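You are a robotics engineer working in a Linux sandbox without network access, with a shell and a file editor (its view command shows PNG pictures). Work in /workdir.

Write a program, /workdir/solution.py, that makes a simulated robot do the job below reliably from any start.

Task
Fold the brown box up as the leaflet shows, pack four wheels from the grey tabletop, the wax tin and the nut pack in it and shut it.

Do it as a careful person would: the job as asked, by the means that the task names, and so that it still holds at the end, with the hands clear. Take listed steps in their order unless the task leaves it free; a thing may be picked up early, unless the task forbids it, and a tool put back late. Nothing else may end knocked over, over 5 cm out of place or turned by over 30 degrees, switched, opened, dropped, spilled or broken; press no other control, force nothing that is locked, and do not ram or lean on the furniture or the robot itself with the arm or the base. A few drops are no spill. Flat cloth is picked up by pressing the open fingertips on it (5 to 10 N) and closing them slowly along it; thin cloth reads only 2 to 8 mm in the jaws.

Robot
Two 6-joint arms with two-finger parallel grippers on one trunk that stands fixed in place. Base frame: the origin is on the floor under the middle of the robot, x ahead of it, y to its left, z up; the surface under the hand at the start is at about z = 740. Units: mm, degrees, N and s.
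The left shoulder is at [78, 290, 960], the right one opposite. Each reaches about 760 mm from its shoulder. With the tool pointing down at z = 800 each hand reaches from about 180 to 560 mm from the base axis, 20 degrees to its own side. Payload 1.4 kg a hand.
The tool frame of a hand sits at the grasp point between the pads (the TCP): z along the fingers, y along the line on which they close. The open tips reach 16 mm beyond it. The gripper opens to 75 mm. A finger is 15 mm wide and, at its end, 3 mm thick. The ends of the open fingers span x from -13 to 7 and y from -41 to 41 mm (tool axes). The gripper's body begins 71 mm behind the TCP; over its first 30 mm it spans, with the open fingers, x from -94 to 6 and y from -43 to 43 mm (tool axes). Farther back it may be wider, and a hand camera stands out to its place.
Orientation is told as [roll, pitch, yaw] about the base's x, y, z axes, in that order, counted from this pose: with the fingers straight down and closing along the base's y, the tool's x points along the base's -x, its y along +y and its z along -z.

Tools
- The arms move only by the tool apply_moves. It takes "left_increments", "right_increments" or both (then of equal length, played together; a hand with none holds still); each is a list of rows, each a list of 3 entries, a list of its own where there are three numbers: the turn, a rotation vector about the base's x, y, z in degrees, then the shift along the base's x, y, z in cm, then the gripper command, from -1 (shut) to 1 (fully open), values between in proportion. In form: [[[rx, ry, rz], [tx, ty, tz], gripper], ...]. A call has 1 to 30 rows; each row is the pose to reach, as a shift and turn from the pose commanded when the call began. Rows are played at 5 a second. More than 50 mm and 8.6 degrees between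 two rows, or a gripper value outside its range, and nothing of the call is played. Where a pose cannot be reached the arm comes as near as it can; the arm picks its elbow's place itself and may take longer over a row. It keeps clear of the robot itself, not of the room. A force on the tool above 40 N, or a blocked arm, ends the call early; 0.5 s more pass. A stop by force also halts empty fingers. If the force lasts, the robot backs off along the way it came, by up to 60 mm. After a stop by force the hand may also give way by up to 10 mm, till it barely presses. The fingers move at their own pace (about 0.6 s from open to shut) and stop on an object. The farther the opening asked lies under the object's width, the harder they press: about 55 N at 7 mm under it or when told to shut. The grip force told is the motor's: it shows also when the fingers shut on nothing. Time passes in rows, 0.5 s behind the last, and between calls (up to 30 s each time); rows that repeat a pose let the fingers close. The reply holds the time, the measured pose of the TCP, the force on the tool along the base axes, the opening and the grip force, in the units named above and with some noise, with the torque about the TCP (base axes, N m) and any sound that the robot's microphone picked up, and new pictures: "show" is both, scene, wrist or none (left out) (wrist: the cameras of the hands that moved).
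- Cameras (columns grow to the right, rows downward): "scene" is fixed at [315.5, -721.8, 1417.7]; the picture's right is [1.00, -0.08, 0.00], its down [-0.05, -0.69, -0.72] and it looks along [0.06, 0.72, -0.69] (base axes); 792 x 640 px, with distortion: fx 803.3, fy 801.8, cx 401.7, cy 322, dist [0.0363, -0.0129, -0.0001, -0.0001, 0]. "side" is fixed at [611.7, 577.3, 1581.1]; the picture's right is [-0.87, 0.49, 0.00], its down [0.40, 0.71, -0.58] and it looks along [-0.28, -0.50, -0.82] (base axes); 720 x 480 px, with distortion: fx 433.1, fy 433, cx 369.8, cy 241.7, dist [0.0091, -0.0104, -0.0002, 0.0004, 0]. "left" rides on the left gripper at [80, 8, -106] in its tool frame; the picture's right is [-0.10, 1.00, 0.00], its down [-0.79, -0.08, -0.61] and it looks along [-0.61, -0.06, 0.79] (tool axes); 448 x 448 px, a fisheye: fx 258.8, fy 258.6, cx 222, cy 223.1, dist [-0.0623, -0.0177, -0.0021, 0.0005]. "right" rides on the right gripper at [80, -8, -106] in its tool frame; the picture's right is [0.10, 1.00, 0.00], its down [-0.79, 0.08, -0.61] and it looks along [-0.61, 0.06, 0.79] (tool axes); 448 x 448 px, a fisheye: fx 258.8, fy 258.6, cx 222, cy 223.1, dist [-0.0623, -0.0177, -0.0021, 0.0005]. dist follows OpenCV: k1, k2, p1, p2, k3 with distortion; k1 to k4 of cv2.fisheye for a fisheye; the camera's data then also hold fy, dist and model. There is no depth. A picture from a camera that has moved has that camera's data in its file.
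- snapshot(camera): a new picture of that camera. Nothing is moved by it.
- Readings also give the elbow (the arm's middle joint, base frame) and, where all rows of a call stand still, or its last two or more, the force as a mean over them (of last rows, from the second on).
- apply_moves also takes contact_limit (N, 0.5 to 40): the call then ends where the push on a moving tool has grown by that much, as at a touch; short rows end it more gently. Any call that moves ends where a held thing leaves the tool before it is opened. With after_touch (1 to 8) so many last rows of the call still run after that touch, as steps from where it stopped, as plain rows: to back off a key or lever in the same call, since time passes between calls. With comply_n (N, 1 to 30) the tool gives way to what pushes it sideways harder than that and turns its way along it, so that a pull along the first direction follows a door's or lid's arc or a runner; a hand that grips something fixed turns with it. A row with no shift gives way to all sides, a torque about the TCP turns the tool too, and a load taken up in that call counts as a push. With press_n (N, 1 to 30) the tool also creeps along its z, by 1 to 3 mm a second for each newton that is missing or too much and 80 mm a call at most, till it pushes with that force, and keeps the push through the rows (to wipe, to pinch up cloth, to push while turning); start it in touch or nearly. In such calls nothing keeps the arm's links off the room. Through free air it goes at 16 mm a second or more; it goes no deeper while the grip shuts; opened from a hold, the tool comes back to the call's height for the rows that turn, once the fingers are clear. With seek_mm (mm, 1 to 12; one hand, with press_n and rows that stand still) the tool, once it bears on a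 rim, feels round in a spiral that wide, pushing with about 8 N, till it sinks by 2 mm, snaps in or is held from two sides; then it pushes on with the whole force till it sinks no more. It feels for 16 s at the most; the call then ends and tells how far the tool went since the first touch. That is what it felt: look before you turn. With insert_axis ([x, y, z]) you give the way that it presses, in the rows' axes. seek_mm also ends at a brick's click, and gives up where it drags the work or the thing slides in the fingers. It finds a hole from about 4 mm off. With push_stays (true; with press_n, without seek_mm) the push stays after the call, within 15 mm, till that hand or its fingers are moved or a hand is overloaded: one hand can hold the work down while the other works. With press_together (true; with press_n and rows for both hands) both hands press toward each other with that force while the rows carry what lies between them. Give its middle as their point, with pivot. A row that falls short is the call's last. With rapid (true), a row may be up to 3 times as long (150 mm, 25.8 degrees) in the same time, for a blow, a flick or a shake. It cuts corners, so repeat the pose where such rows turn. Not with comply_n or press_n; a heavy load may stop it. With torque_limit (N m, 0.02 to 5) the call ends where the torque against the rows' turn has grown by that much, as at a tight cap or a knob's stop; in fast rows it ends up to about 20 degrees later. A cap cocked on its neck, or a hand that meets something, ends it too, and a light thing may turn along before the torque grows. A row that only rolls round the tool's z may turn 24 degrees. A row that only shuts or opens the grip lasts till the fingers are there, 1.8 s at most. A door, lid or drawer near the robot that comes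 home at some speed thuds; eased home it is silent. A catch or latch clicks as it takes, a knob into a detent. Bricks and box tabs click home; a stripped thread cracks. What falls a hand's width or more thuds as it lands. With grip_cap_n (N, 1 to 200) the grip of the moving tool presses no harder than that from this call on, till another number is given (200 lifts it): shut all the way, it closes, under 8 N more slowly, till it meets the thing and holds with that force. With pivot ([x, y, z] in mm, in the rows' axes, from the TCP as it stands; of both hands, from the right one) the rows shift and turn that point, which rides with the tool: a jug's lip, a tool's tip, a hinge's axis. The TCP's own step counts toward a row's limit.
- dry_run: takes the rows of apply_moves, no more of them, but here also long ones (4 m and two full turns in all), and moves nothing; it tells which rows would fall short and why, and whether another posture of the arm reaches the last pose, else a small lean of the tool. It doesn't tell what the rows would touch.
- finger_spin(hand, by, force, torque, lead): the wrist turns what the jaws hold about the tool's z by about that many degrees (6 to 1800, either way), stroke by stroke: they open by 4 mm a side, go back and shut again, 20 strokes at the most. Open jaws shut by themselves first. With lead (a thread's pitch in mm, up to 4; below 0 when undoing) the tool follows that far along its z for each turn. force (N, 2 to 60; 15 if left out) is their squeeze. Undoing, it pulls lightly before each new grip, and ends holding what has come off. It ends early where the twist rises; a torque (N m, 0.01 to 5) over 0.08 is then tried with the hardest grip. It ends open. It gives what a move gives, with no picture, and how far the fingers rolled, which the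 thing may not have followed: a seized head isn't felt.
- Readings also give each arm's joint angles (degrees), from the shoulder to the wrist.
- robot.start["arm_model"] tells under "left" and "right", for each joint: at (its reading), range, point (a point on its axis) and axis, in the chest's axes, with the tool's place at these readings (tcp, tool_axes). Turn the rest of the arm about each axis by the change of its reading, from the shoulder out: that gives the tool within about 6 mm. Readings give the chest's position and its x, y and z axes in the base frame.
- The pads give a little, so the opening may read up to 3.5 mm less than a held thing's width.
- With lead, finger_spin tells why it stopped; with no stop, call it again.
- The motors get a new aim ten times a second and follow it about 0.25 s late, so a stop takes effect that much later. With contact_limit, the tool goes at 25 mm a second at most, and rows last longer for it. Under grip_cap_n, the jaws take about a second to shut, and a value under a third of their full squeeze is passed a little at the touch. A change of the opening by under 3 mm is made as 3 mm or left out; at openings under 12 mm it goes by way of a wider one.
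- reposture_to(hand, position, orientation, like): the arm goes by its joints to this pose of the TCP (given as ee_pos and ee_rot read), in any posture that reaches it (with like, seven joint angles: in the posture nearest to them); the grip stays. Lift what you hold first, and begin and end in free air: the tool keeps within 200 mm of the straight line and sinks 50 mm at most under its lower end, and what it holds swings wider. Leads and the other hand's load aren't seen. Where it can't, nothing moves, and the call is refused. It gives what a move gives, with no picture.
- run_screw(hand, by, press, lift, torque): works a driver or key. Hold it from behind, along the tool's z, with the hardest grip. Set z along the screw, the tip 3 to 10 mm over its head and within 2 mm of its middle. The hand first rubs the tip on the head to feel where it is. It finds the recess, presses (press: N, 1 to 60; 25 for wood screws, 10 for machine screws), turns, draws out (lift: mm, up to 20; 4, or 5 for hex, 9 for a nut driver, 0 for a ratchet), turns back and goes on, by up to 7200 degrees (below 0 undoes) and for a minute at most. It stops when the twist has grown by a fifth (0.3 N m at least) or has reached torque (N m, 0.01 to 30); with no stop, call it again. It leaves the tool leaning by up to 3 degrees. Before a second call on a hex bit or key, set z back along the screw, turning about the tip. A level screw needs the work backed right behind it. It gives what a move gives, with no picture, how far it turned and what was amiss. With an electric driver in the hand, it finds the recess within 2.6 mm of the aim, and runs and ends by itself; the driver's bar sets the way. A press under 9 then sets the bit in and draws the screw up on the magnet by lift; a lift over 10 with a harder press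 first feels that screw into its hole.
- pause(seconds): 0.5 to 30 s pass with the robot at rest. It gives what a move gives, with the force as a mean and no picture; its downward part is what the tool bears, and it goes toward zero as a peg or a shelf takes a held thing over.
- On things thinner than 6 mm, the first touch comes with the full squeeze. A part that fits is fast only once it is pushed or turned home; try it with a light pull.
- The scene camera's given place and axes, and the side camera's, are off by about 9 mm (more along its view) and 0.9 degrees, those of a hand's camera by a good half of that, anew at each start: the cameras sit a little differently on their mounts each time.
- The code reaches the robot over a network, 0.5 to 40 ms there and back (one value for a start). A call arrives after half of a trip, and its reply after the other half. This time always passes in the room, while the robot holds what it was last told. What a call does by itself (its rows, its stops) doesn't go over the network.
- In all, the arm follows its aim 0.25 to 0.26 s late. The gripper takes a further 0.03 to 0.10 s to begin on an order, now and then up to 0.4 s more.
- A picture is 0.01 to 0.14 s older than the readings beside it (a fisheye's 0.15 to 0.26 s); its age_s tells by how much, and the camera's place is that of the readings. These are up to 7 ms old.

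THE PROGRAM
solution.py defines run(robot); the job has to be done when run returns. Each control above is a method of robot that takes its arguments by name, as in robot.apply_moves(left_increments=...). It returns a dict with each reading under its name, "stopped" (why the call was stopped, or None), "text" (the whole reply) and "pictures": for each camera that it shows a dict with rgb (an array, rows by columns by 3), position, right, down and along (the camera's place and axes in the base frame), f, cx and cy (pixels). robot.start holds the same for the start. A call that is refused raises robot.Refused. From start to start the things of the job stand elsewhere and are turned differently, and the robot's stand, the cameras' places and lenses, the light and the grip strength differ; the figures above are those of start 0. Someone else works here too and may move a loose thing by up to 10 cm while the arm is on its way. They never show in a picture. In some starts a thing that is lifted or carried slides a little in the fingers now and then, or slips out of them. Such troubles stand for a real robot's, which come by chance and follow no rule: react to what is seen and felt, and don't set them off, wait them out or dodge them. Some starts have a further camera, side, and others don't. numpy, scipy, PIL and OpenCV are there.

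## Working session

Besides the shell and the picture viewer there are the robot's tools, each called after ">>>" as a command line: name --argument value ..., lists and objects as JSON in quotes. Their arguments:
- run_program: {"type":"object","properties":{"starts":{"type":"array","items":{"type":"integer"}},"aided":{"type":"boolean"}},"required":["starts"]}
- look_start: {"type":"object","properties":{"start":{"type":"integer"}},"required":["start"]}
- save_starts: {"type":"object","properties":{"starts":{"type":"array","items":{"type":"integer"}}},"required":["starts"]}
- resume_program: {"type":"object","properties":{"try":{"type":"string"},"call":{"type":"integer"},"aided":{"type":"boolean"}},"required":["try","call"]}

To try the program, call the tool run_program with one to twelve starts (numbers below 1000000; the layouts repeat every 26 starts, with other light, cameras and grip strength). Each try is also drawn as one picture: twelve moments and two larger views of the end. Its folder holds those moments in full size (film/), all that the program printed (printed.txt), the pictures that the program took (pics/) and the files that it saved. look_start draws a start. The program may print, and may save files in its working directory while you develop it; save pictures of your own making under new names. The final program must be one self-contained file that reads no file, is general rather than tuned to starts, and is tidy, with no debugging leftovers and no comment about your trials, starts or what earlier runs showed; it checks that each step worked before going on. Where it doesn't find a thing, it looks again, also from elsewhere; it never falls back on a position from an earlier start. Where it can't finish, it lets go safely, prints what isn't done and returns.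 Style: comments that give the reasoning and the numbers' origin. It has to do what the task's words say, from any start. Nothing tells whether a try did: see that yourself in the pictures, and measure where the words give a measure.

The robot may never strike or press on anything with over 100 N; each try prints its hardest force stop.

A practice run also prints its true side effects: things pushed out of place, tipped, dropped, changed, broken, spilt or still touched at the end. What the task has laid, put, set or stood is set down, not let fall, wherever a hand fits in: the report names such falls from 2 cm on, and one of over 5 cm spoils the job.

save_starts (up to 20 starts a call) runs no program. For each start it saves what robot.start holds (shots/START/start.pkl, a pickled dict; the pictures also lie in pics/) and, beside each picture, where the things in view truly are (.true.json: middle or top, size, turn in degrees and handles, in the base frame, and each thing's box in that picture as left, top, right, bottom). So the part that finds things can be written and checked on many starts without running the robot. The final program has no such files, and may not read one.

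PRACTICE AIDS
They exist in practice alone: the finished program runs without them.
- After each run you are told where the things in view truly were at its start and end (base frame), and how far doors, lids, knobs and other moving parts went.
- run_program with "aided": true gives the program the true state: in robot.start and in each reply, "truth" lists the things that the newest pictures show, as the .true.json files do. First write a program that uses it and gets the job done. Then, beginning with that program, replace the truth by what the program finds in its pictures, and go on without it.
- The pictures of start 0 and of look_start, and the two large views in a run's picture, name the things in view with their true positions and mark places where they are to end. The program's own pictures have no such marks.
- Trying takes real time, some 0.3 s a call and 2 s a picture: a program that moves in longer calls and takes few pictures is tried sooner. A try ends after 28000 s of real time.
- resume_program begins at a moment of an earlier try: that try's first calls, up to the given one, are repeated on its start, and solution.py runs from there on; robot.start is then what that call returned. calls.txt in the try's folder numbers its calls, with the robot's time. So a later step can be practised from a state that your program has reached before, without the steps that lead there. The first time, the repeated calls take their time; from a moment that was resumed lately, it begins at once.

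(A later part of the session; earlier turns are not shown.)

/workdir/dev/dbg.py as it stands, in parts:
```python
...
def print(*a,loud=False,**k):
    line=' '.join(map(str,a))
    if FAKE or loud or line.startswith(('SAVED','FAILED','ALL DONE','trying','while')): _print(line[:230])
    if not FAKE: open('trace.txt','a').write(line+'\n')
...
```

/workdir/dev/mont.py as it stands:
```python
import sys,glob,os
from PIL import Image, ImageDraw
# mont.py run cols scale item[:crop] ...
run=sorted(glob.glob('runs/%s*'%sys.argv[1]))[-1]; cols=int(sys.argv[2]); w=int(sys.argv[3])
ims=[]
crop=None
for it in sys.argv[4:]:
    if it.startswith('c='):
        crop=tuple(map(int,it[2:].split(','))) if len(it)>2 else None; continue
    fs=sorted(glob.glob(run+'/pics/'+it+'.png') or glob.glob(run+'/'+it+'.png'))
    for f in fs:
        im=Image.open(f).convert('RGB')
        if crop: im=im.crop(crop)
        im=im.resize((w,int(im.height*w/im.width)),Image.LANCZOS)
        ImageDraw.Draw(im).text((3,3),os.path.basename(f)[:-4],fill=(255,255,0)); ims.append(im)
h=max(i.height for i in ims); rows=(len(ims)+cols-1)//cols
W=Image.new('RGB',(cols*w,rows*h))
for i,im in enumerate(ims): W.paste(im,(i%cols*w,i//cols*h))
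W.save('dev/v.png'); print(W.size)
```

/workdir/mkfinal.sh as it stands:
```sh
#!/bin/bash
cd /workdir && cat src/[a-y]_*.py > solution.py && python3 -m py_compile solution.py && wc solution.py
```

```bash
cd /workdir
cat runs/066_start1054/printed.txt | cut -c1-220; ls runs/066_start1060/pics | grep png | awk -F_ '$1>=590' | tr '\n' ' '; tail -110 runs/066_start1060/calls.txt | awk '{printf "%s:%s%s  ", $1,$2,substr($4,1,1)}'; python3 dev/mont.py 066_start1060 4 400 '6[2-9]*_left' '6[2-9]*_right' '7*_left' '7*_right'
```

```text
trying again, since a move was stopped: right hand out of reach, approached as far as the arm can: row 12 (row 12: the arm would meet the robot's body; short by 3.0 mm and 6.0 degrees)
trying again, since a move was stopped: right hand out of reach, approached as far as the arm can: row 5 (row 5: the arm would meet the robot's body; short by 11.0 mm and 2.0 degrees)
trying again, since a move was stopped: right hand out of reach, approached as far as the arm can: row 7 (row 7: the arm would meet the robot's body; short by 4.0 mm and 0.0 degrees)
trying again, since a move was stopped: right hand out of reach, approached as far as the arm can: row 5 (row 5: the arm would meet the robot's body; short by 16.0 mm and 3.0 degrees)
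trying again, since a move was stopped: right hand out of reach, approached as far as the arm can: row 5 (row 5: the arm would meet the robot's body; short by 9.0 mm and 2.0 degrees)
trying again, since a move was stopped: right hand out of reach, approached as far as the arm can: row 5 (row 5: the arm would meet the robot's body; short by 10.0 mm and 2.0 degrees)
trying again, since a move was stopped: right hand out of reach, approached as far as the arm can: row 5 (row 5: the arm would meet the robot's body; short by 9.0 mm and 2.0 degrees)
while the right hand let go, a move was stopped: right hand out of reach, approached as far as the arm can: row 5 (row 5: the arm would meet the robot's body; short by 3.0 mm and 0.0 degrees)
while the right hand let go, a move was stopped: right hand out of reach, approached as far as the arm can: row 4 (row 4: the arm would meet the robot's body; short by 3.0 mm and 1.0 degrees)
trying again, since a move was stopped: right hand out of reach, approached as far as the arm can: row 6 (row 6: the arm would meet the robot's body; short by 4.0 mm and 1.0 degrees)
trying again, since a move was stopped: right hand out of reach, approached as far as the arm can: row 5 (row 5: the arm would meet the robot's body; short by 14.0 mm and 3.0 degrees)
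trying again, since a move was stopped: right hand out of reach, approached as far as the arm can: row 5 (row 5: the arm would meet the robot's body; short by 7.0 mm and 1.0 degrees)
trying again, since a move was stopped: right hand out of reach, approached as far as the arm can: row 5 (row 5: the arm would meet the robot's body; short by 7.0 mm and 1.0 degrees)
Could not make room for folding: the table could not be cleared for folding.
Not done: make room for folding; fold the right side up; fold the left side up; fold the right front ear in; fold the left front ear in; fold and lock the front wall; fold the right back ear in; fold the left back ear in
590_right.png 591_right.png 596_right.png 602_scene.png 603_side.png 604_left.png 606_right.png 616_scene.png 617_side.png 618_left.png 620_right.png 643_scene.png 644_side.png 645_left.png 647_right.png 668_scene.png 669_side.png 670_left.png 672_right.png 693_scene.png 694_side.png 695_left.png 697_right.png 718_scene.png 719_side.png 720_left.png 722_right.png 567:1288.0a  568:1291.0a  569:1291.0s  570:1291.0s  571:1293.6a  572:1296.0a  573:1299.6a  574:1302.9a  575:1307.1a  576:1308.4a  577:1309.8a  578:1314.1a  579:1317.3a  580:1318.2a  581:1319.1a  582:1320.1a  583:1320.8a  584:1321.5a  585:1322.3a  586:1324.8a  587:1325.8a  588:1326.6a  589:1328.5a  590:1329.8a  591:1331.0a  592:1333.9a  593:1339.9a  594:1341.6a  595:1344.6a  596:1344.6s  597:1344.7s  598:1347.0a  599:1349.0a  600:1352.4a  601:1355.3a  602:1361.8a  603:1363.2a  604:1364.5a  605:1368.1a  606:1371.2a  607:1372.0a  608:1372.8a  609:1373.5a  610:1374.2a  611:1376.8a  612:1377.7a  613:1378.5a  614:1380.4a  615:1381.7a  616:1382.9a  617:1385.8a  618:1391.8a  619:1393.5a  620:1396.5a  621:1396.5s  622:1396.5s  623:1398.9a  624:1400.9a  625:1404.2a  626:1407.2a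  627:1413.6a  628:1415.0a  629:1416.3a  630:1419.9a  631:1423.0a  632:1423.8a  633:1424.6a  634:1425.3a  635:1426.0a  636:1428.6a  637:1429.5a  638:1430.2a  639:1432.2a  640:1433.6a  641:1434.8a  642:1437.7a  643:1443.6a  644:1445.4a  645:1448.3a  646:1448.3s  647:1448.4s  648:1450.8a  649:1452.8a  650:1456.2a  651:1459.2a  652:1466.0a  653:1467.4a  654:1468.9a  655:1472.5a  656:1475.6a  657:1476.3a  658:1477.1a  659:1477.8a  660:1478.5a  661:1481.1a  662:1482.0a  663:1482.7a  664:1484.7a  665:1486.2a  666:1487.3a  667:1490.3a  668:1496.2a  669:1498.0a  670:1500.9a  671:1500.9s  672:1501.0s  673:1503.4a  674:1505.4a  675:1508.8a  676:1511.9a  (1600, 1200)
```

View /workdir/dev/v.png

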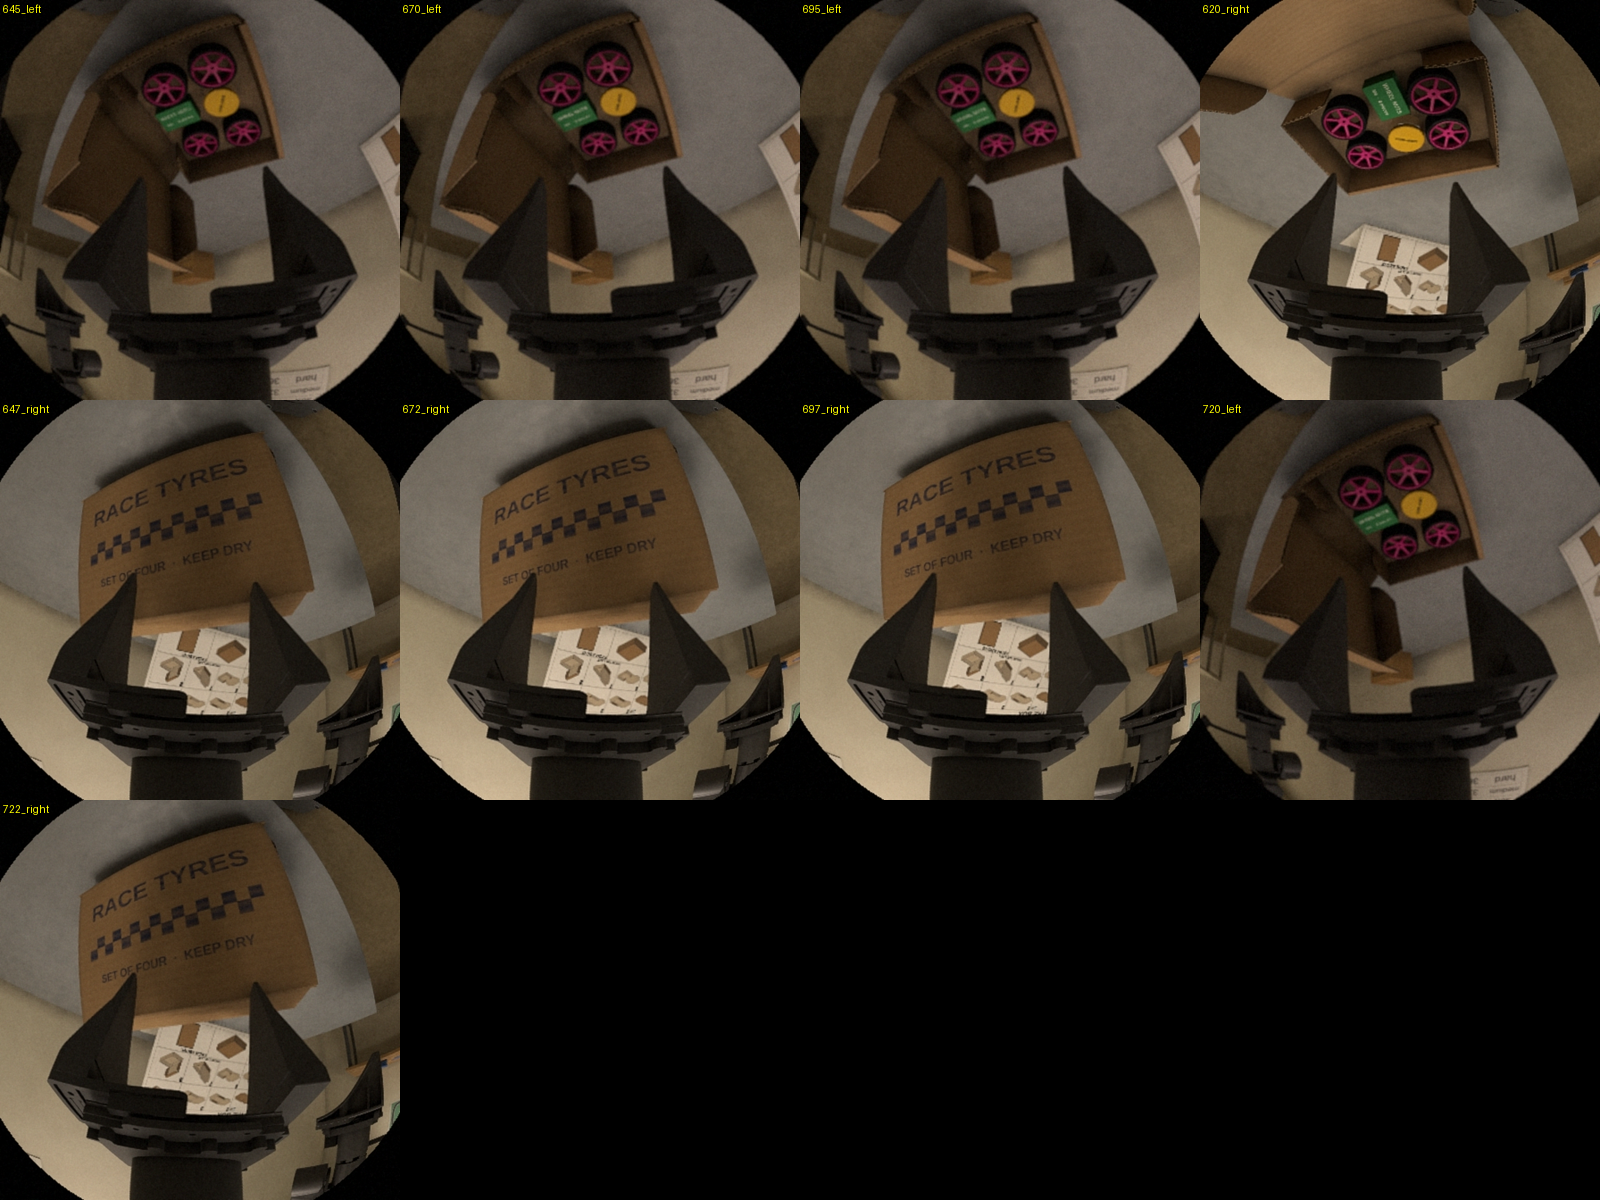

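```bash
cd /workdir; ls runs/066_start1060/film; python3 dev/mont.py 066_start1060 3 530 'film/1[01]*' '616_scene' '643_scene' '617_side' '644_side'; cat > solution.py <<'EOF'
def run(robot):
    s=robot.start
    print(s['text'][:620])
    for cam in ('left','right','scene','side'):
        try:
            r=robot.snapshot(camera=cam)
        except Exception as e:
            print(cam,e); continue
        print(cam,[(t['name'][10:],t['now'],t['centre']) for t in r.get('truth',[]) if 'now' in t])
EOF
```

```text
00_0s.png
01_69s.png
02_196s.png
03_329s.png
04_488s.png
05_652s.png
06_774s.png
07_995s.png
08_1089s.png
09_1215s.png
10_1396s.png
11_1512s.png
(1590, 856)
```

View /workdir/dev/v.png

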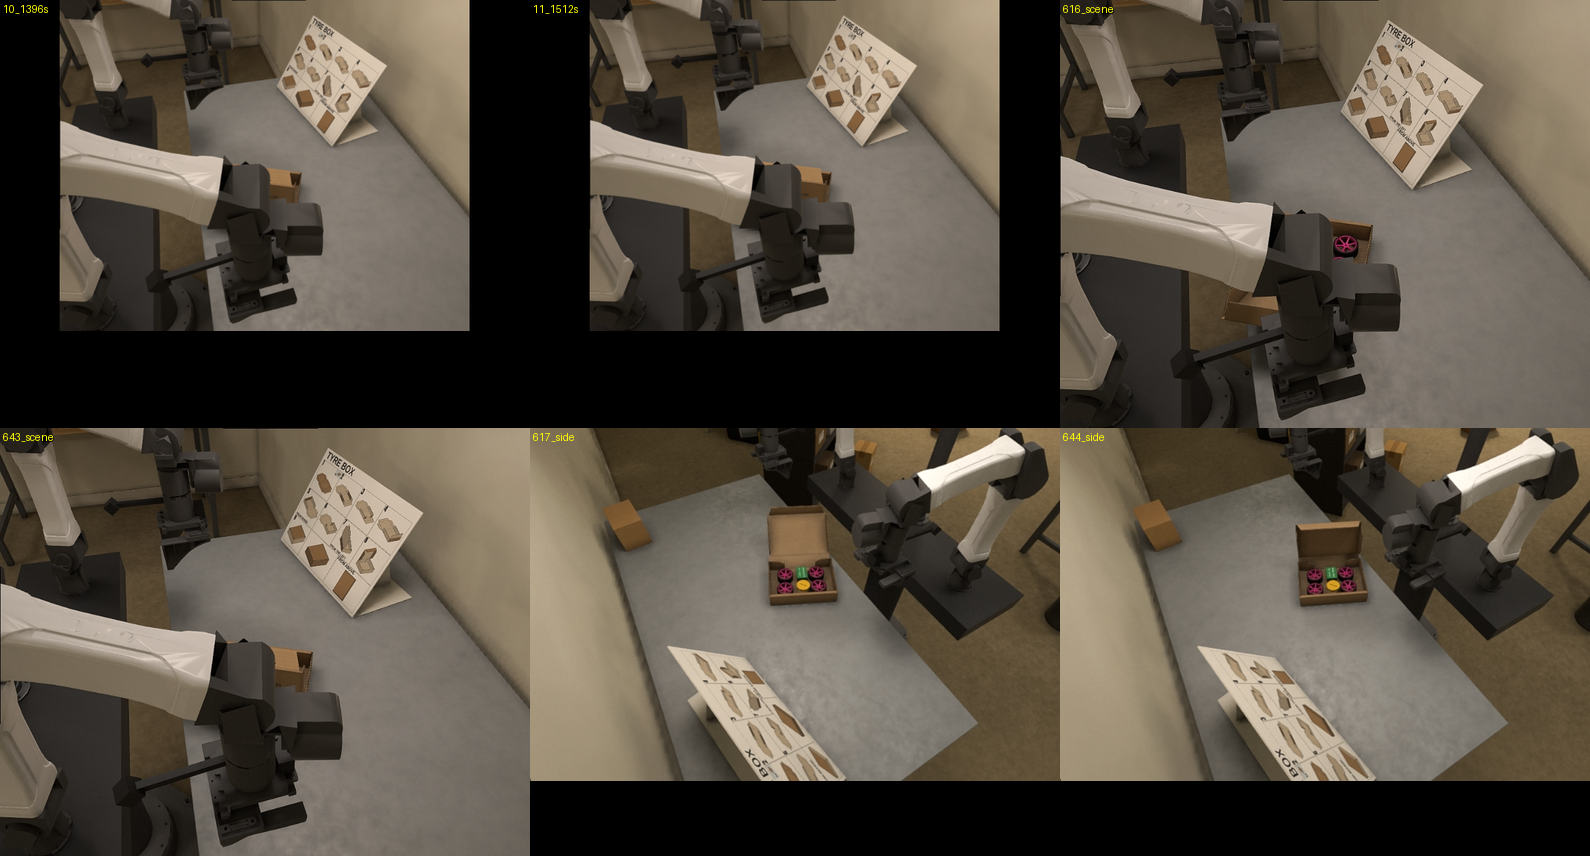

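>>> resume_program --try "066_start1060" --call 593 --aided true

```text
start 1060: the program ran to its end; ended at 1340 s after 4 calls; force stops 0; side effects: tyre box lid is still touched; picture: runs/067_start1060/film.png
truly, at the start (base frame, mm): brown box middle [399.0, -23.0, 741.0], turned -107.0 degrees; wheel middle [542.0, 283.0, 754.0], turned -27.0 degrees; brown box inside top [401.0, -23.0, 743.0], turned -107.0 degrees; wheel middle [550.0, 170.0, 754.0], turned -78.0 degrees; wheel middle [374.0, 299.0, 754.0], turned -40.0 degrees; wheel middle [442.0, 192.0, 754.0], turned -123.0 degrees; wax tin middle [620.0, -297.0, 753.0], turned -27.0 degrees; nut pack middle [481.0, -293.0, 751.0], turned 40.0 degrees; brown box right front ear middle [257.0, -122.0, 741.0], turned to -0.0 degrees (shut 90.0, open 0.0); brown box front wall middle [297.0, 8.0, 741.0], turned to -0.0 degrees (shut 90.0, open 0.0); brown box wall top middle [271.0, 16.0, 741.0], turned to -0.0 degrees (shut 90.0, open 0.0); brown box inner wall middle [244.0, 24.0, 741.0], turned to -0.0 degrees (shut 90.0, open 0.0); brown box right side middle [360.0, -153.0, 741.0], turned to 0.0 degrees (shut 90.0, open 0.0); brown box right back ear middle [461.0, -183.0, 741.0], turned to 0.0 degrees (shut 90.0, open 0.0); brown box left front ear middle [336.0, 139.0, 741.0], turned to -0.0 degrees (shut 90.0, open 0.0); brown box back wall middle [501.0, -53.0, 741.0], turned to -0.0 degrees (shut 90.0, open 0.0)
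truly, at the end (base frame, mm): brown box middle [432.0, -15.0, 741.0], turned 155.0 degrees; wheel middle [394.0, 35.0, 757.0], turned 142.0 degrees; brown box lid middle [429.0, -22.0, 811.0], turned to 73.9 degrees (shut 90.0, open 0.0); brown box left lid wing middle [529.0, -60.0, 793.0], turned to 90.1 degrees (shut 90.0, open 0.0); brown box left side middle [534.0, -63.0, 766.0], turned to 88.9 degrees (shut 90.0, open 0.0); brown box back wall middle [398.0, -89.0, 766.0], turned to 90.7 degrees (shut 90.0, open 0.0); brown box lid flap middle [462.0, 48.0, 811.0], turned to 94.8 degrees (shut 90.0, open 0.0); brown box wall top middle [466.0, 56.0, 791.0], turned to 83.5 degrees (shut 90.0, open 0.0); brown box front wall middle [467.0, 59.0, 766.0], turned to 89.4 degrees (shut 90.0, open 0.0); brown box right lid wing middle [336.0, 31.0, 793.0], turned to 90.5 degrees (shut 90.0, open 0.0); brown box right side middle [331.0, 33.0, 766.0], turned to 88.9 degrees (shut 90.0, open 0.0)
truly, parts that move: brown box right front ear turns from 90 (shut) to 0 (open) degrees: -0 at the start, -8.5 to 156.4 on the way, 89.6 at the end; brown box front wall turns from 90 (shut) to 0 (open) degrees: -0 at the start, -0 to 91.3 on the way, 89.4 at the end; brown box wall top turns from 90 (shut) to 0 (open) degrees: -0 at the start, -0 to 89.1 on the way, 83.5 at the end; brown box inner wall turns from 90 (shut) to 0 (open) degrees: -0 at the start, -0 to 111.9 on the way, 95.6 at the end; brown box right side turns from 90 (shut) to 0 (open) degrees: 0 at the start, 0 to 140.1 on the way, 88.9 at the end; brown box right back ear turns from 90 (shut) to 0 (open) degrees: 0 at the start, -10.4 to 161.1 on the way, 93.2 at the end; brown box left front ear turns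 from 90 (shut) to 0 (open) degrees: -0 at the start, -6.1 to 154.6 on the way, 89.6 at the end; brown box back wall turns from 90 (shut) to 0 (open) degrees: -0 at the start, -0.7 to 90.7 on the way, 90.7 at the end
time: 1339.9
left_ee_pos: [292.4, 226.9, 963.4]
left_ee_rot: [-0.2, -0.4, -3.5]
left_ft_force: [2.1, -0.2, 0.4]
left_mean force: [2.52, -0.29, 0.92]
left_wrist_torque: [0.0, 0.04, 0.02]
left_opening: 74.6
left_grip_force: 0.1
left_joint angles: [15.3, 2.9, 0.0, 105.4, 71.3, 89.9, 11.8]
left_elbow: [91.9, 291.0, 1223.9]
right_ee_pos: [469.5, -45.7, 824.0]
right_ee_rot: [26.5, -0.9, -16.7]
right_ft_force: [-2.7, -3.5, 19.2]
right_mean force: [-2.61, -4.11, 19.21]
right_wrist_torque: [-0.01, 0.07, 0.01]
right_opening: 0.0
right_grip_force: 43.2
right_joint angles: [21.8, 45.3, 0.0, 82.3, 34.5, 70.1, 41.5]
right_elbo
left [('lid', 73.9, [429.0, -22.0, 811.0]), ('left lid wing', 90.1, [529.0, -60.0, 793.0]), ('left side', 88.9, [534.0, -63.0, 766.0]), ('left back ear', 96.4, [477.0, -119.0, 766.0]), ('back wall', 90.7, [398.0, -89.0, 766.0]), ('lid flap', 94.8, [462.0, 48.0, 811.0]), ('wall top', 83.5, [466.0, 56.0, 791.0]), ('left front ear', 89.6, [540.0, 21.0, 767.0])]
right [('lid', 73.9, [429.0, -22.0, 811.0]), ('left lid wing', 90.1, [529.0, -60.0, 793.0]), ('left side', 88.9, [534.0, -63.0, 766.0]), ('left back ear', 96.4, [477.0, -119.0, 766.0]), ('back wall', 90.7, [398.0, -89.0, 766.0]), ('lid flap', 94.8, [462.0, 48.0, 811.0]), ('wall top', 83.5, [466.0, 56.0, 791.0]), ('left front ear', 89.6, [540.0, 21.0, 767.0])]
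scene [('lid', 73.9, [429.0, -22.0, 811.0]), ('left lid wing', 90.1, [529.0, -60.0, 793.0]), ('left side', 88.9, [534.0, -63.0, 766.0]), ('left back ear', 96.4, [477.0, -119.0, 766.0]), ('back wall', 90.7, [398.0, -89.0, 766.0]), ('lid flap', 94.8, [462.0, 48.0, 811.0]), ('wall top', 83.5, [466.0, 56.0, 791.0]), ('left front ear', 89.6, [540.0, 21.0, 767.0])]
side [('lid', 73.9, [429.0, -22.0, 811.0]), ('left lid wing', 90.1, [529.0, -60.0, 793.0]), ('left side', 88.9, [534.0, -63.0, 766.0]), ('back wall', 90.7, [398.0, -89.0, 766.0]), ('lid flap', 94.8, [462.0, 48.0, 811.0]), ('wall top', 83.5, [466.0, 56.0, 791.0]), ('front wall', 89.4, [467.0, 59.0, 766.0]), ('right lid wing', 90.5, [336.0, 31.0, 793.0]), ('right side', 88.9, [331.0, 33.0, 766.0])]
```

```bash
cd /workdir; ./mkfinal.sh; ls runs | tail -1; ls runs/067*/pics
```

```text
  1963  13455 106200 solution.py
067_start1060
658_left.json
658_left.png
659_right.json
659_right.png
660_scene.json
660_scene.png
661_side.json
661_side.png
```

```bash
cd /workdir
for s in 49 51 53 57 60 64 72; do echo == $s; grep 'shut_lid' runs/063_start$s/trace.txt | awk '{printf "%s %s d%s | ", $2,$3,$6}' | sed 's/shut_lid://g' | cut -c1-420; echo; done; cat src/c_move.py
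```

```text
== 49
1751 l d-1,-0,-2 | 1751 l d-1,-1,1 | 1751 l d-3,-2,-7 | 1754 r d-1,0,-1 | 1755 r d-5,2,4 | 1756 r d-3,3,1 | 1756 r d-0,1,-3 | 1756 r d1,1,-3 | 1756 r d1,1,-2 | 1756 r d1,1,-2 | 1756 r d1,1,-2 | 1757 l d-1,-2,-3 | 1758 r d2,1,1 | 1759 r d3,1,-0 | 1760 l d-5,-2,-9 | 1761 l d-1,-3,-7 | 1762 l d-1,-3,-3 | 1762 l d-1,2,0 | 1763 r d6,1,-6 | 1767 r d-1,-1,-1 | 1767 r d-1,-1,-0 | 

== 51
1751 l d1,-1,-1 | 1751 l d1,-1,3 | 1751 l d-1,-1,-4 | 1754 r d0,-1,1 | 1755 r d-5,1,5 | 1756 r d-3,-0,1 | 1756 r d-0,0,-2 | 1756 r d1,-0,-2 | 1756 r d1,-0,-2 | 1756 r d2,-0,-2 | 1756 r d2,-0,-2 | 1757 l d1,-2,-2 | 1758 r d3,-0,2 | 1759 r d5,0,7 | 1760 l d-6,-1,-8 | 1761 l d-0,-4,-9 | 1762 l d0,-0,-3 | 1762 l d0,0,-0 | 1763 r d7,0,-5 | 1767 r d1,0,-1 | 1767 r d0,0,1 | 

== 53
1751 l d1,1,-2 | 1751 l d-0,0,2 | 1751 l d-3,-1,-5 | 1754 r d-1,-2,-1 | 1755 r d-6,1,4 | 1756 r d-4,2,1 | 1756 r d1,1,-2 | 1756 r d1,1,-4 | 1756 r d2,1,-3 | 1756 r d3,1,-2 | 1756 r d3,0,-2 | 1757 l d-2,-1,-2 | 1758 r d5,1,3 | 1759 r d5,1,0 | 1760 l d-5,-1,-8 | 1761 l d-1,-2,-8 | 1762 l d-2,-2,-2 | 1762 l d1,0,-2 | 1763 r d7,-0,-6 | 1767 r d2,2,-1 | 1767 r d-1,0,-0 | 

== 57
1751 l d-2,-0,-2 | 1751 l d-1,-1,0 | 1751 l d-4,-2,-8 | 1754 r d0,-1,-1 | 1755 r d-6,-1,2 | 1756 r d-4,0,2 | 1756 r d1,0,-3 | 1756 r d1,0,-2 | 1756 r d2,0,-2 | 1756 r d1,0,-3 | 1756 r d2,0,-2 | 1757 l d-0,-1,-4 | 1758 r d2,0,-3 | 1759 r d5,0,3 | 1760 l d-6,-2,-11 | 1761 l d3,-5,-7 | 1762 l d0,-1,-1 | 1762 l d-1,-0,1 | 1763 r d7,1,-3 | 1767 r d-1,0,0 | 1767 r d-0,-1,4 | 

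== 60
1751 l d0,1,-3 | 1751 l d0,0,2 | 1751 l d-5,-1,-9 | 1754 r d-1,-2,-0 | 1755 r d-3,-1,4 | 1756 r d-3,0,1 | 1756 r d1,0,-4 | 1756 r d2,0,-3 | 1756 r d2,0,-2 | 1756 r d3,0,-1 | 1756 r d1,-0,-3 | 1757 l d-4,-2,-4 | 1758 r d3,0,2 | 1759 r d4,-1,-15 | 1760 l d-8,-2,-13 | 1761 l d-2,-4,-8 | 1762 l d-2,-0,-4 | 1762 l d0,-0,0 | 1763 r d7,-2,-6 | 1767 r d-1,-1,-2 | 1767 r d0,-1,-0 | 

== 64
1751 l d-0,-1,-0 | 1751 l d1,-1,4 | 1751 l d-4,-2,-6 | 1754 r d1,-2,1 | 1755 r d-3,2,3 | 1756 r d-2,-1,1 | 1756 r d-0,1,-2 | 1756 r d0,1,-3 | 1756 r d1,1,-3 | 1756 r d2,1,-2 | 1756 r d2,1,-2 | 1757 l d-3,-2,-2 | 1758 r d3,1,1 | 1759 r d5,1,-10 | 1760 l d-6,-2,-8 | 1761 l d-0,-1,-4 | 1762 l d0,-0,-1 | 1762 l d-1,-2,0 | 1763 r d7,0,-4 | 1767 r d1,-1,-0 | 1767 r d-1,-0,-0 | 

== 72
1751 l d1,-2,-3 | 1751 l d2,-2,4 | 1751 l d-1,-3,-3 | 1754 r d-0,-1,-1 | 1755 r d-6,1,3 | 1756 r d-3,1,1 | 1756 r d-0,-0,-1 | 1756 r d0,-0,-2 | 1756 r d1,0,-1 | 1756 r d1,-0,-2 | 1756 r d1,-0,-2 | 1757 l d1,-3,0 | 1758 r d3,0,1 | 1759 r d3,-0,1 | 1760 l d-4,-2,-6 | 1761 l d-0,-2,-7 | 1762 l d-1,-1,-4 | 1762 l d-1,1,3 | 1763 r d6,-1,-7 | 1767 r d2,1,-1 | 1767 r d3,-1,0 | 



# ---------------------------------------------------------------- moving the hands

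def grip_command(opening):
    return float(np.clip(opening / 37.5 - 1, -1, 1))


class Aim:
    """Where a hand is truly to be: a point of the tool at a place, pushing with a force (N) there."""

    def __init__(self, place, rot, opening, point=(0, 0, 0), push=(0, 0, 0)):
        self.place, self.rot, self.opening = A(place, float), rot, opening
        self.point, self.push = A(point, float), A(push, float)

    @property
    def tcp(self):
        return self.place - self.rot @ self.point

    @property
    def balls(self):
        balls = hand_spheres(self.opening)
        return np.c_[balls[:, :3] @ self.rot.T + self.tcp, balls[:, 3]]

    @property
    def lowest(self):
        return (self.balls[:, 2] - self.balls[:, 3]).min()

    def but(self, shift=(0, 0, 0), **changes):
        """The same aim, shifted or with some fields changed."""
        fields = dict(place=self.place + shift, rot=self.rot, opening=self.opening, point=self.point, push=self.push)
        return Aim(**{**fields, **changes})

    def turned(self, vector, centre):
        swing = turn(vector)
        return self.but(place=centre + swing @ (self.place - centre), rot=swing @ self.rot)

    def toward(self, goal, share):
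        start = self.tcp + self.rot @ goal.point
        return Aim(start + share * (goal.place - start), turn(share * turn_vector(goal.rot @ self.rot.T)) @ self.rot,
                   self.opening + share * (goal.opening - self.opening), goal.point, self.push + share * (goal.push - self.push))


class Arm:
    """Turns true aims into commands: undoes the reading error, and leads by friction and by the push wanted."""

    def __init__(self, hand, belief, reply):
        self.hand, self.belief = hand, belief
        self.restart(reply, reply[hand + "_opening"])

    def restart(self, reply, opening):
        """At the start and after a stop the robot's command is where the arm stands."""
        self.command = read_pose(reply, self.hand)
        self.joints, self.lead = read_joints(reply, self.hand), np.zeros(6)
        self.aim = Aim(*self.true_pose(reply), opening)

    def true_pose(self, reply):
        joints = inverse(self.hand, *read_pose(reply, self.hand))
        joints = read_joints(reply, self.hand) if joints is None else joints
        return forward(self.hand, joints + self.belief.joint_error(self.hand))[:2]

    def joints_for(self, aim):
        joints = inverse(self.hand, aim.tcp, aim.rot)
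        if joint_margin(joints) < -6:       # the readings may be off by that much, so a little beyond the range may do
            raise Unfinished(f"the {self.hand} hand does not reach {aim.tcp.round()}")
        return joints - self.belief.joint_error(self.hand)

    def force_for(self, miss):
        """The push that it takes to move the aim's point so much farther against the joints' give."""
        _, _, pivots, axes = forward(self.hand, self.joints)
        levers = np.cross(axes, self.aim.place - pivots)
        return np.linalg.solve(levers.T @ (levers / JOINT_STIFFNESS[:, None]) / 1000, miss)

    def command_for(self, aim, joints):
        """Each joint is led by its friction in the way that it moves, and by its give under the push."""
        self.lead = np.clip(self.lead + 4 * (joints - self.joints), -JOINT_LAG, JOINT_LAG)
        self.joints, self.aim = joints, aim
        _, _, pivots, axes = forward(self.hand, joints + self.belief.joint_error(self.hand))
        torques = rows_dot(np.cross(aim.place - pivots, aim.push), axes) / 1000
        wanted = joints + self.lead + np.degrees(torques / JOINT_STIFFNESS)
        return *forward(self.hand, np.clip(wanted, JOINT_RANGE[:, 0], JOINT_RANGE[:, 1]))[:2], aim.opening


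class Hands:
    """Plays paths of aims on the robot, and keeps its newest reply."""

    def __init__(self, robot, belief):
        self.robot, self.belief, self.reply, self.trouble = robot, belief, robot.start, None
        self.arms = {hand: Arm(hand, belief, self.reply) for hand in SIGN}
        self.stopped, self.clicks = set(), 0

    def aim(self, hand):
        return self.arms[hand].aim

    def place(self, hand, point=(0, 0, 0)):
        """Where that point of the tool truly is now."""
        tcp, rot = self.arms[hand].true_pose(self.reply)
        return tcp + rot @ A(point, float)

    def move(self, paths, speed=60, rest=0, show="none", **options):
        """Take each hand through its aims, in step, at up to speed mm/s. Returns whether nothing stopped them."""
        aims = {hand: [self.aim(hand)] for hand in paths}
        for k in range(max(map(len, paths.values()))):
            legs = {hand: (aims[hand][-1], path[min(k, len(path) - 1)]) for hand, path in paths.items()}
            count = int(np.ceil(max(self.rows_needed(*leg, speed) for leg in legs.values())))
            for hand, (start, goal) in legs.items():
                aims[hand] += [start.toward(goal, i / count) for i in range(1, count + 1)]
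        joints = {hand: [self.arms[hand].joints_for(aim) for aim in aims[hand][1:]] for hand in paths}      # all must be in reach
        rows = {hand: list(map(self.arms[hand].command_for, aims[hand][1:], joints[hand])) for hand in paths}
        return self.play({hand: rows[hand] + rows[hand][-1:] * rest for hand in paths}, show, options)

    @staticmethod
    def rows_needed(start, goal, speed):
        """At five rows a second; a row adds at most 5 N, 7 degrees and the 25 mm that the jaws manage in that time."""
        return max(1, np.linalg.norm(goal.tcp - start.tcp) / (speed / 5), np.linalg.norm(goal.push - start.push) / 5,
                   np.linalg.norm(turn_vector(goal.rot @ start.rot.T)) / min(7, speed / 10), abs(goal.opening - start.opening) / 25)

    def play(self, rows, show, options):
        """Send the rows, split so that no step passes 50 mm or 8.6 degrees and no call has over 30."""
        fine, last = {hand: [] for hand in rows}, {hand: self.arms[hand].command for hand in rows}
        for k in range(len(next(iter(rows.values())))):
            steps = {hand: (rows[hand][k][0] - last[hand][0], turn_vector(rows[hand][k][1] @ last[hand][1].T)) for hand in rows}
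            parts = 1 + int(max(max(np.linalg.norm(shift) / 45, np.linalg.norm(swing) / 8) for shift, swing in steps.values()))
            for hand, (shift, swing) in steps.items():
                fine[hand] += [(last[hand][0] + shift * i / parts, turn(swing * i / parts) @ last[hand][1], rows[hand][k][2])
                               for i in range(1, parts + 1)]
                last[hand] = rows[hand][k]
        total = len(next(iter(fine.values())))
        for first in range(0, total, 30):
            call = {}
            for hand in fine:
                tcp, rot = self.arms[hand].command
                call[hand + "_increments"] = [[turn_vector(r @ rot.T).tolist(), ((p - tcp) / 10).tolist(), grip_command(opening)]
                                              for p, r, opening in fine[hand][first:first + 30]]
                self.arms[hand].command = fine[hand][first:first + 30][-1][:2]
            self.trouble = self.send(**call, show=show if first + 30 >= total else "none", **options)
            if self.trouble:
                self.stopped = set(SIGN)
                for hand, arm in self.arms.items():
                    arm.restart(self.reply, fine[hand][first][2] if hand in fine else arm.aim.opening)
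                return False
        return True

    def send(self, **call):
        """Returns why the call ended early, if it did."""
        try:
            self.reply = self.robot.apply_moves(**call)
        except self.robot.Refused as refusal:
            return f"it was refused ({refusal})"
        self.clicks += str(self.reply.get("heard")).count("click")
        return self.reply["stopped"] or "; ".join(line for line in self.reply["text"].splitlines() if "out of reach" in line)

    def restate(self, hand):
        """Rows count from the robot's command, which after a stop is known only roughly. A move by the joints,
        in free air and to where the hand is meant to be anyway, sets it exactly. If refused, it waits for next time."""
        if hand in self.stopped:
            tcp, rot = self.arms[hand].command
            angles = Rotation.from_matrix(rot @ DOWN.T).as_euler("xyz", degrees=True)
            with suppress(self.robot.Refused):
                self.reply = self.robot.reposture_to(hand=hand, position=tcp.tolist(), orientation=angles.tolist(),
                                                     like=self.reply[hand + "_joint angles"])
                self.stopped.remove(hand)

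    def look(self, names):
        """New views from these cameras, taken at rest."""
        views = []
        for name in names:
            if name not in self.reply["pictures"]:
                self.reply = {**self.reply, "pictures": {**self.reply["pictures"], **self.robot.snapshot(camera=name)["pictures"]}}
            if name in SIGN:
                self.belief.arm_has_moved(name, read_joints(self.reply, name))
            views.append(self.belief.view(name, self.reply))
        return views
```

```bash
cd /workdir; grep -n "^def \|^class \|^[A-Z_]* = " src/a_geom.py | head -70; sed -n '/^# -* the arm/,/^# -* the b/p' src/a_geom.py | head -130
```

```text
22:A = np.array
24:TABLE = 740.0                               # height of the tabletop, from the robot's description
25:SIGN = {"left": 1, "right": -1}             # the side of the base's y on which each arm stands
26:OTHER = {"left": "right", "right": "left"}
27:DOWN = np.diag([-1.0, 1.0, -1.0])           # tool axes at roll = pitch = yaw = 0
30:class Unfinished(Exception):
36:def turn(vector):
41:def turn_vector(matrix):
45:def unit(vectors):
50:def sin(angle):
54:def cos(angle):
58:def rows_dot(a, b):
62:def steps(first, last, size=10):
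70:JOINT_RANGE = A([[-148, 173], [-88, 118], [2, 175], [-88, 88], [2, 178], [-118, 118]], float)
71:JOINT_STIFFNESS = A([80, 80, 80, 10, 10, 10], float)        # N m / rad, measured by leaning on the table
72:JOINT_LAG = A([0.17, 0.70, 0.42, 0.28, 0.35, 0.33])         # degrees by which friction stops a joint short
73:SHOULDER = {hand: A([60.0, 300.0 * s, 960.0]) for hand, s in SIGN.items()}      # on the first joint's axis
74:WRIST_TO_TCP = A([44.0, 0.0, 166.3])
77:def forward(hand, q):
91:def inverse(hand, tcp, rot):
113:def joint_margin(q):
118:def read_pose(reply, hand):
123:def read_joints(reply, hand):
131:CARD = 3.0
135:class Panel:
149:def make_panels():
175:PANELS = make_panels()
176:NAMES = list(PANELS)
177:CREASES = NAMES[1:]                         # each panel but the floor hangs on one crease, named after it
180:def panel_frames(angles, rot=np.eye(3), origin=np.zeros(3)):
191:def moved_by():
201:def outline_samples(spacing=6):
212:def cut_edges(samples):
221:MOVED_BY = moved_by()
222:OUTLINE = outline_samples()
223:IS_CUT = cut_edges(OUTLINE)
226:def rim_points(frames):
232:def first_hit(frames, eye, points):
# ---------------------------------------------------------------- the arm
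# Link sizes and ranges are those of robot.start["arm_model"], without its joint that never moves.

JOINT_RANGE = A([[-148, 173], [-88, 118], [2, 175], [-88, 88], [2, 178], [-118, 118]], float)
JOINT_STIFFNESS = A([80, 80, 80, 10, 10, 10], float)        # N m / rad, measured by leaning on the table
JOINT_LAG = A([0.17, 0.70, 0.42, 0.28, 0.35, 0.33])         # degrees by which friction stops a joint short
SHOULDER = {hand: A([60.0, 300.0 * s, 960.0]) for hand, s in SIGN.items()}      # on the first joint's axis
WRIST_TO_TCP = A([44.0, 0.0, 166.3])


def forward(hand, q):
    """TCP, tool axes, and a point and the axis of each joint."""
    s = SIGN[hand]
    points = A([[60, 0, 960], [80, 0, 960], [80, 0, 1224], [325, 0, 1284], [325, 0, 1210], [325, 0, 1210]]) + 300 * s * Y
    axes = A([-s * Z, Y, Y, Y, s * X, s * Z])
    tcp = points[5] + DOWN @ WRIST_TO_TCP
    rot, shift = np.eye(3), np.zeros(3)
    for i, angle in enumerate(q - A([0, 0, 90, 90, 90, 0])):
        points[i], axes[i] = rot @ points[i] + shift, rot @ axes[i]
        step = turn(axes[i] * angle)
        rot, shift = step @ rot, step @ (shift - points[i]) + points[i]
    return rot @ tcp + shift, rot @ DOWN, points, axes


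def inverse(hand, tcp, rot):
    """Joint angles (elbow up) for a tool pose, or None beyond the arm's length."""
    s = SIGN[hand]
    wrist = tcp - rot @ WRIST_TO_TCP - SHOULDER[hand]
    heading = np.arctan2(wrist[1], wrist[0])
    outward = A([np.cos(heading), np.sin(heading), 0])
    across = np.cross(Z, outward)
    along = rot[:, 2]
    pitch = np.arctan2(-along[2], along @ outward)
    link = np.cos(pitch) * outward - np.sin(pitch) * Z
    r, h = (wrist - 74 * link) @ outward - 20, (wrist - 74 * link)[2]
    upper, fore, span = 264.0, np.hypot(245, 60), np.hypot(r, h)
    if not 30 < span < upper + fore:
        return None
    rise = np.arctan2(h, r) + np.arccos((upper ** 2 + span ** 2 - fore ** 2) / (2 * upper * span))
    slope = np.arctan2(h - upper * np.sin(rise), r - upper * np.cos(rise)) - np.arctan2(60, 245)
    unrolled = np.cross(across, link)
    roll = np.arctan2(np.cross(unrolled, rot[:, 0]) @ along, unrolled @ rot[:, 0])
    sideways = np.arcsin(np.clip(along @ across, -1, 1))
    return np.degrees([-s * heading, np.pi / 2 - rise, rise - slope, pitch + slope, np.pi / 2 + s * sideways, -s * roll])


def joint_margin(q):
    """How far the nearest joint is from an end of its range."""
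    return -99.0 if q is None else min((q - JOINT_RANGE[:, 0]).min(), (JOINT_RANGE[:, 1] - q).min())


def read_pose(reply, hand):
    roll, pitch, yaw = reply[hand + "_ee_rot"]
    return A(reply[hand + "_ee_pos"], float), turn(yaw * Z) @ turn(pitch * Y) @ turn(roll * X) @ DOWN


def read_joints(reply, hand):
    return np.delete(A(reply[hand + "_joint angles"], float), 2)


# ---------------------------------------------------------------- the blank
```

```bash
cd /workdir; sed -n '/^class Belief/,/def fit/p' src/b_see.py | head -120; grep -n "    def " src/b_see.py; sed -n '/^def hand_spheres/,$p' src/a_geom.py; cat dev/sub.py
```

```text
class Belief:
    """A Kalman filter over the box's pose, its crease angles, and the errors of arms and cameras.

    The hands are up to 6 degrees from where they are read, which is far too much for 3 mm card.
    Fitting the blank's outline in the hands' pictures measures those errors along with the box.
    """

    def __init__(self):
        self.x = np.zeros(len(FIRST_SPREAD))
        self.cov = np.diag(FIRST_SPREAD ** 2)
        self.table_colours, self.last_joints = {}, {}

    # ----- reading the state

    def box(self):
        x, y, z, roll, pitch, yaw = self.x[AT["box"]]
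        return turn([roll, pitch, 0]) @ turn(yaw * Z), A([x, y, TABLE + z])

    def angles(self):
        return dict(zip(CREASES, self.x[AT["creases"]]))

    def frames(self):
        return panel_frames(self.angles(), *self.box())

    def joint_error(self, hand):
        return self.x[AT[hand + " offset"]] + self.x[AT[hand + " flex"]]

    def place_camera(self, view):
        """Set the view's eye and axes to where its camera is believed to be."""
        error = self.x[AT[view.name]]
        if view.name in SIGN:
            tcp, rot, _, _ = forward(view.name, view.joints[view.name] + self.joint_error(view.name))
            eye, axes = tcp + rot @ view.mount[0], rot @ view.mount[1]
        else:
            eye, axes = given_pose(view.picture)
        view.eye, view.axes = eye + axes @ error[:3], axes @ turn(error[3:])

    def view(self, name, reply):
        view = View(name, reply)
        self.place_camera(view)
        table = view.table_colour()
        if table is not None:
            self.table_colours[name] = table
        view.balance(self.table_colours.get(name, np.full(3, 120.0)))
        return view

    def hidden(self, view, points):
        """Which points the arms hide."""
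        hidden = np.zeros(len(points), bool)
        for hand in SIGN:
            balls = arm_spheres(hand, view.joints[hand] + self.joint_error(hand), view.opening[hand])
            if hand == view.name:
                hidden |= behind_balls(view.eye, points, balls[np.linalg.norm(balls[:, :3] - view.eye, axis=1) > 75], 3)
            else:
                hidden |= behind_balls(view.eye, points, balls, 10)
        return hidden

    # ----- changing the state

    def assume(self, index, value, spread):
        """Forget what was known about one unknown."""
        self.x[index] = value
        self.cov[index, :] = self.cov[:, index] = 0
        self.cov[index, index] = spread ** 2

    def assume_crease(self, name, angle, spread):
        self.assume(AT["creases"].start + CREASES.index(name), angle, spread)

    def assume_box(self, x, y, yaw, distance, angle):
        for index, value, spread in zip(POSE, (x, y, yaw), (distance, distance, angle)):
            self.assume(index, value, spread)

    def box_may_have_moved(self, distance, angle):
        self.cov[POSE, POSE] += A([distance, distance, angle]) ** 2

    def arm_has_moved(self, hand, joints):
        """The flex is forgotten over about 40 degrees of joint travel."""
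        kept = np.exp(-np.linalg.norm(joints - self.last_joints.get(hand, joints)) / 40) * 0.97
        self.last_joints[hand] = joints
        part = AT[hand + " flex"]
        self.x[part] *= kept
        self.cov[part, :] *= kept
        self.cov[:, part] *= kept
        self.cov[part, part] += np.diag(FIRST_SPREAD[part] ** 2 * (1 - kept ** 2))

    def correct(self, slopes, misses, spread):
        """The plain Kalman step for measurements that miss their prediction by so much, unless that is over 5 sigma."""
        weight = np.linalg.inv(slopes @ self.cov @ slopes.T + spread ** 2 * np.eye(len(misses)))
        if misses @ weight @ misses < 25:
            gain = self.cov @ slopes.T @ weight
            self.x += gain @ misses
            self.cov -= gain @ slopes @ self.cov

    # ----- measuring

    def camera_slopes(self, view, points, directions, with_arm=True):
        """How far each point's pixel moves along its direction with each error of the camera and its arm.

        Also returns how far it moves with the point itself."""
        pixels = view.pixels(points)
        pull = np.stack([rows_dot(view.pixels(points + 0.1 * axis) - pixels, directions) / 0.1 for axis in np.eye(3)], 1)
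        slopes = np.zeros((len(points), len(self.x)))
        slopes[:, AT[view.name]] = -np.c_[pull @ view.axes, np.radians(np.cross(points - view.eye, pull) @ view.axes)]
        if view.name in SIGN and with_arm:
            _, _, pivots, axes = forward(view.name, view.joints[view.name] + self.joint_error(view.name))
            swing = -np.radians(rows_dot(np.cross(points[:, None] - pivots, pull[:, None]), axes))
            slopes[:, AT[view.name + " offset"]] = slopes[:, AT[view.name + " flex"]] = swing
        return slopes, pull

    def measure_fingertips(self, view):
        """Find the two dark fingertips against a bright ground: they fix the camera on its mount."""
        hand, step = view.name, 0.25
        tcp, rot, _, _ = forward(hand, view.joints[hand] + self.joint_error(hand))
        across, along = np.meshgrid(np.arange(-12, 12, step), np.arange(14, -18, -step))
        tips, found = [], []
        for s in (1, -1):
            tip = (FINGERTIP + Y * view.opening[hand] / 2) * [1, s, 1]
            patch = (tip + across[..., None] * Y + along[..., None] * Z) @ rot.T + tcp
            light = sample(view.light, view.pixels(patch))
            ground, finger = np.median(light[:40]), np.percentile(light[-20:], 15)
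68:    def __init__(self, name, reply):
81:    def pixels(self, points):
84:    def inside(self, points):
92:    def colours(self, points):
96:    def table_colour(self):
104:    def balance(self, table):
165:    def __init__(self):
172:    def box(self):
176:    def angles(self):
179:    def frames(self):
182:    def joint_error(self, hand):
185:    def place_camera(self, view):
195:    def view(self, name, reply):
204:    def hidden(self, view, points):
217:    def assume(self, index, value, spread):
223:    def assume_crease(self, name, angle, spread):
226:    def assume_box(self, x, y, yaw, distance, angle):
230:    def box_may_have_moved(self, distance, angle):
233:    def arm_has_moved(self, hand, joints):
243:    def correct(self, slopes, misses, spread):
253:    def camera_slopes(self, view, points, directions, with_arm=True):
267:    def measure_fingertips(self, view):
293:    def outline(self, view, frames, cuts=False):
317:    def box_slopes(self, view, frames, panel, points, directions):
327:    def find_edges(view, pixels, normals, reach):
341:    def fit(self, views):
368:    def card_map(self, view):
379:    def seek(self, views, maps, distance, angle):
384:        def covered(view, card, rot):
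393:    def support(self, view, card, angles):
404:    def scan(self, views, maps, name):
411:    def found_as(self, shape, views, maps, distance, angle):
421:    def track(self, views, creases=(), distance=130, angle=30):
462:    def rim(self):
def sub(path, pairs):
    path='/workdir/'+path; s=open(path).read()
    for a,b in pairs:
        if isinstance(a,tuple):
            i=s.index(a[0]); j=s.index(a[1],i) if a[1] else len(s); s=s[:i]+b+s[j:]
        else:
            assert s.count(a)==1,(path,a,s.count(a)); s=s.replace(a,b)
    open(path,'w').write(s)
```

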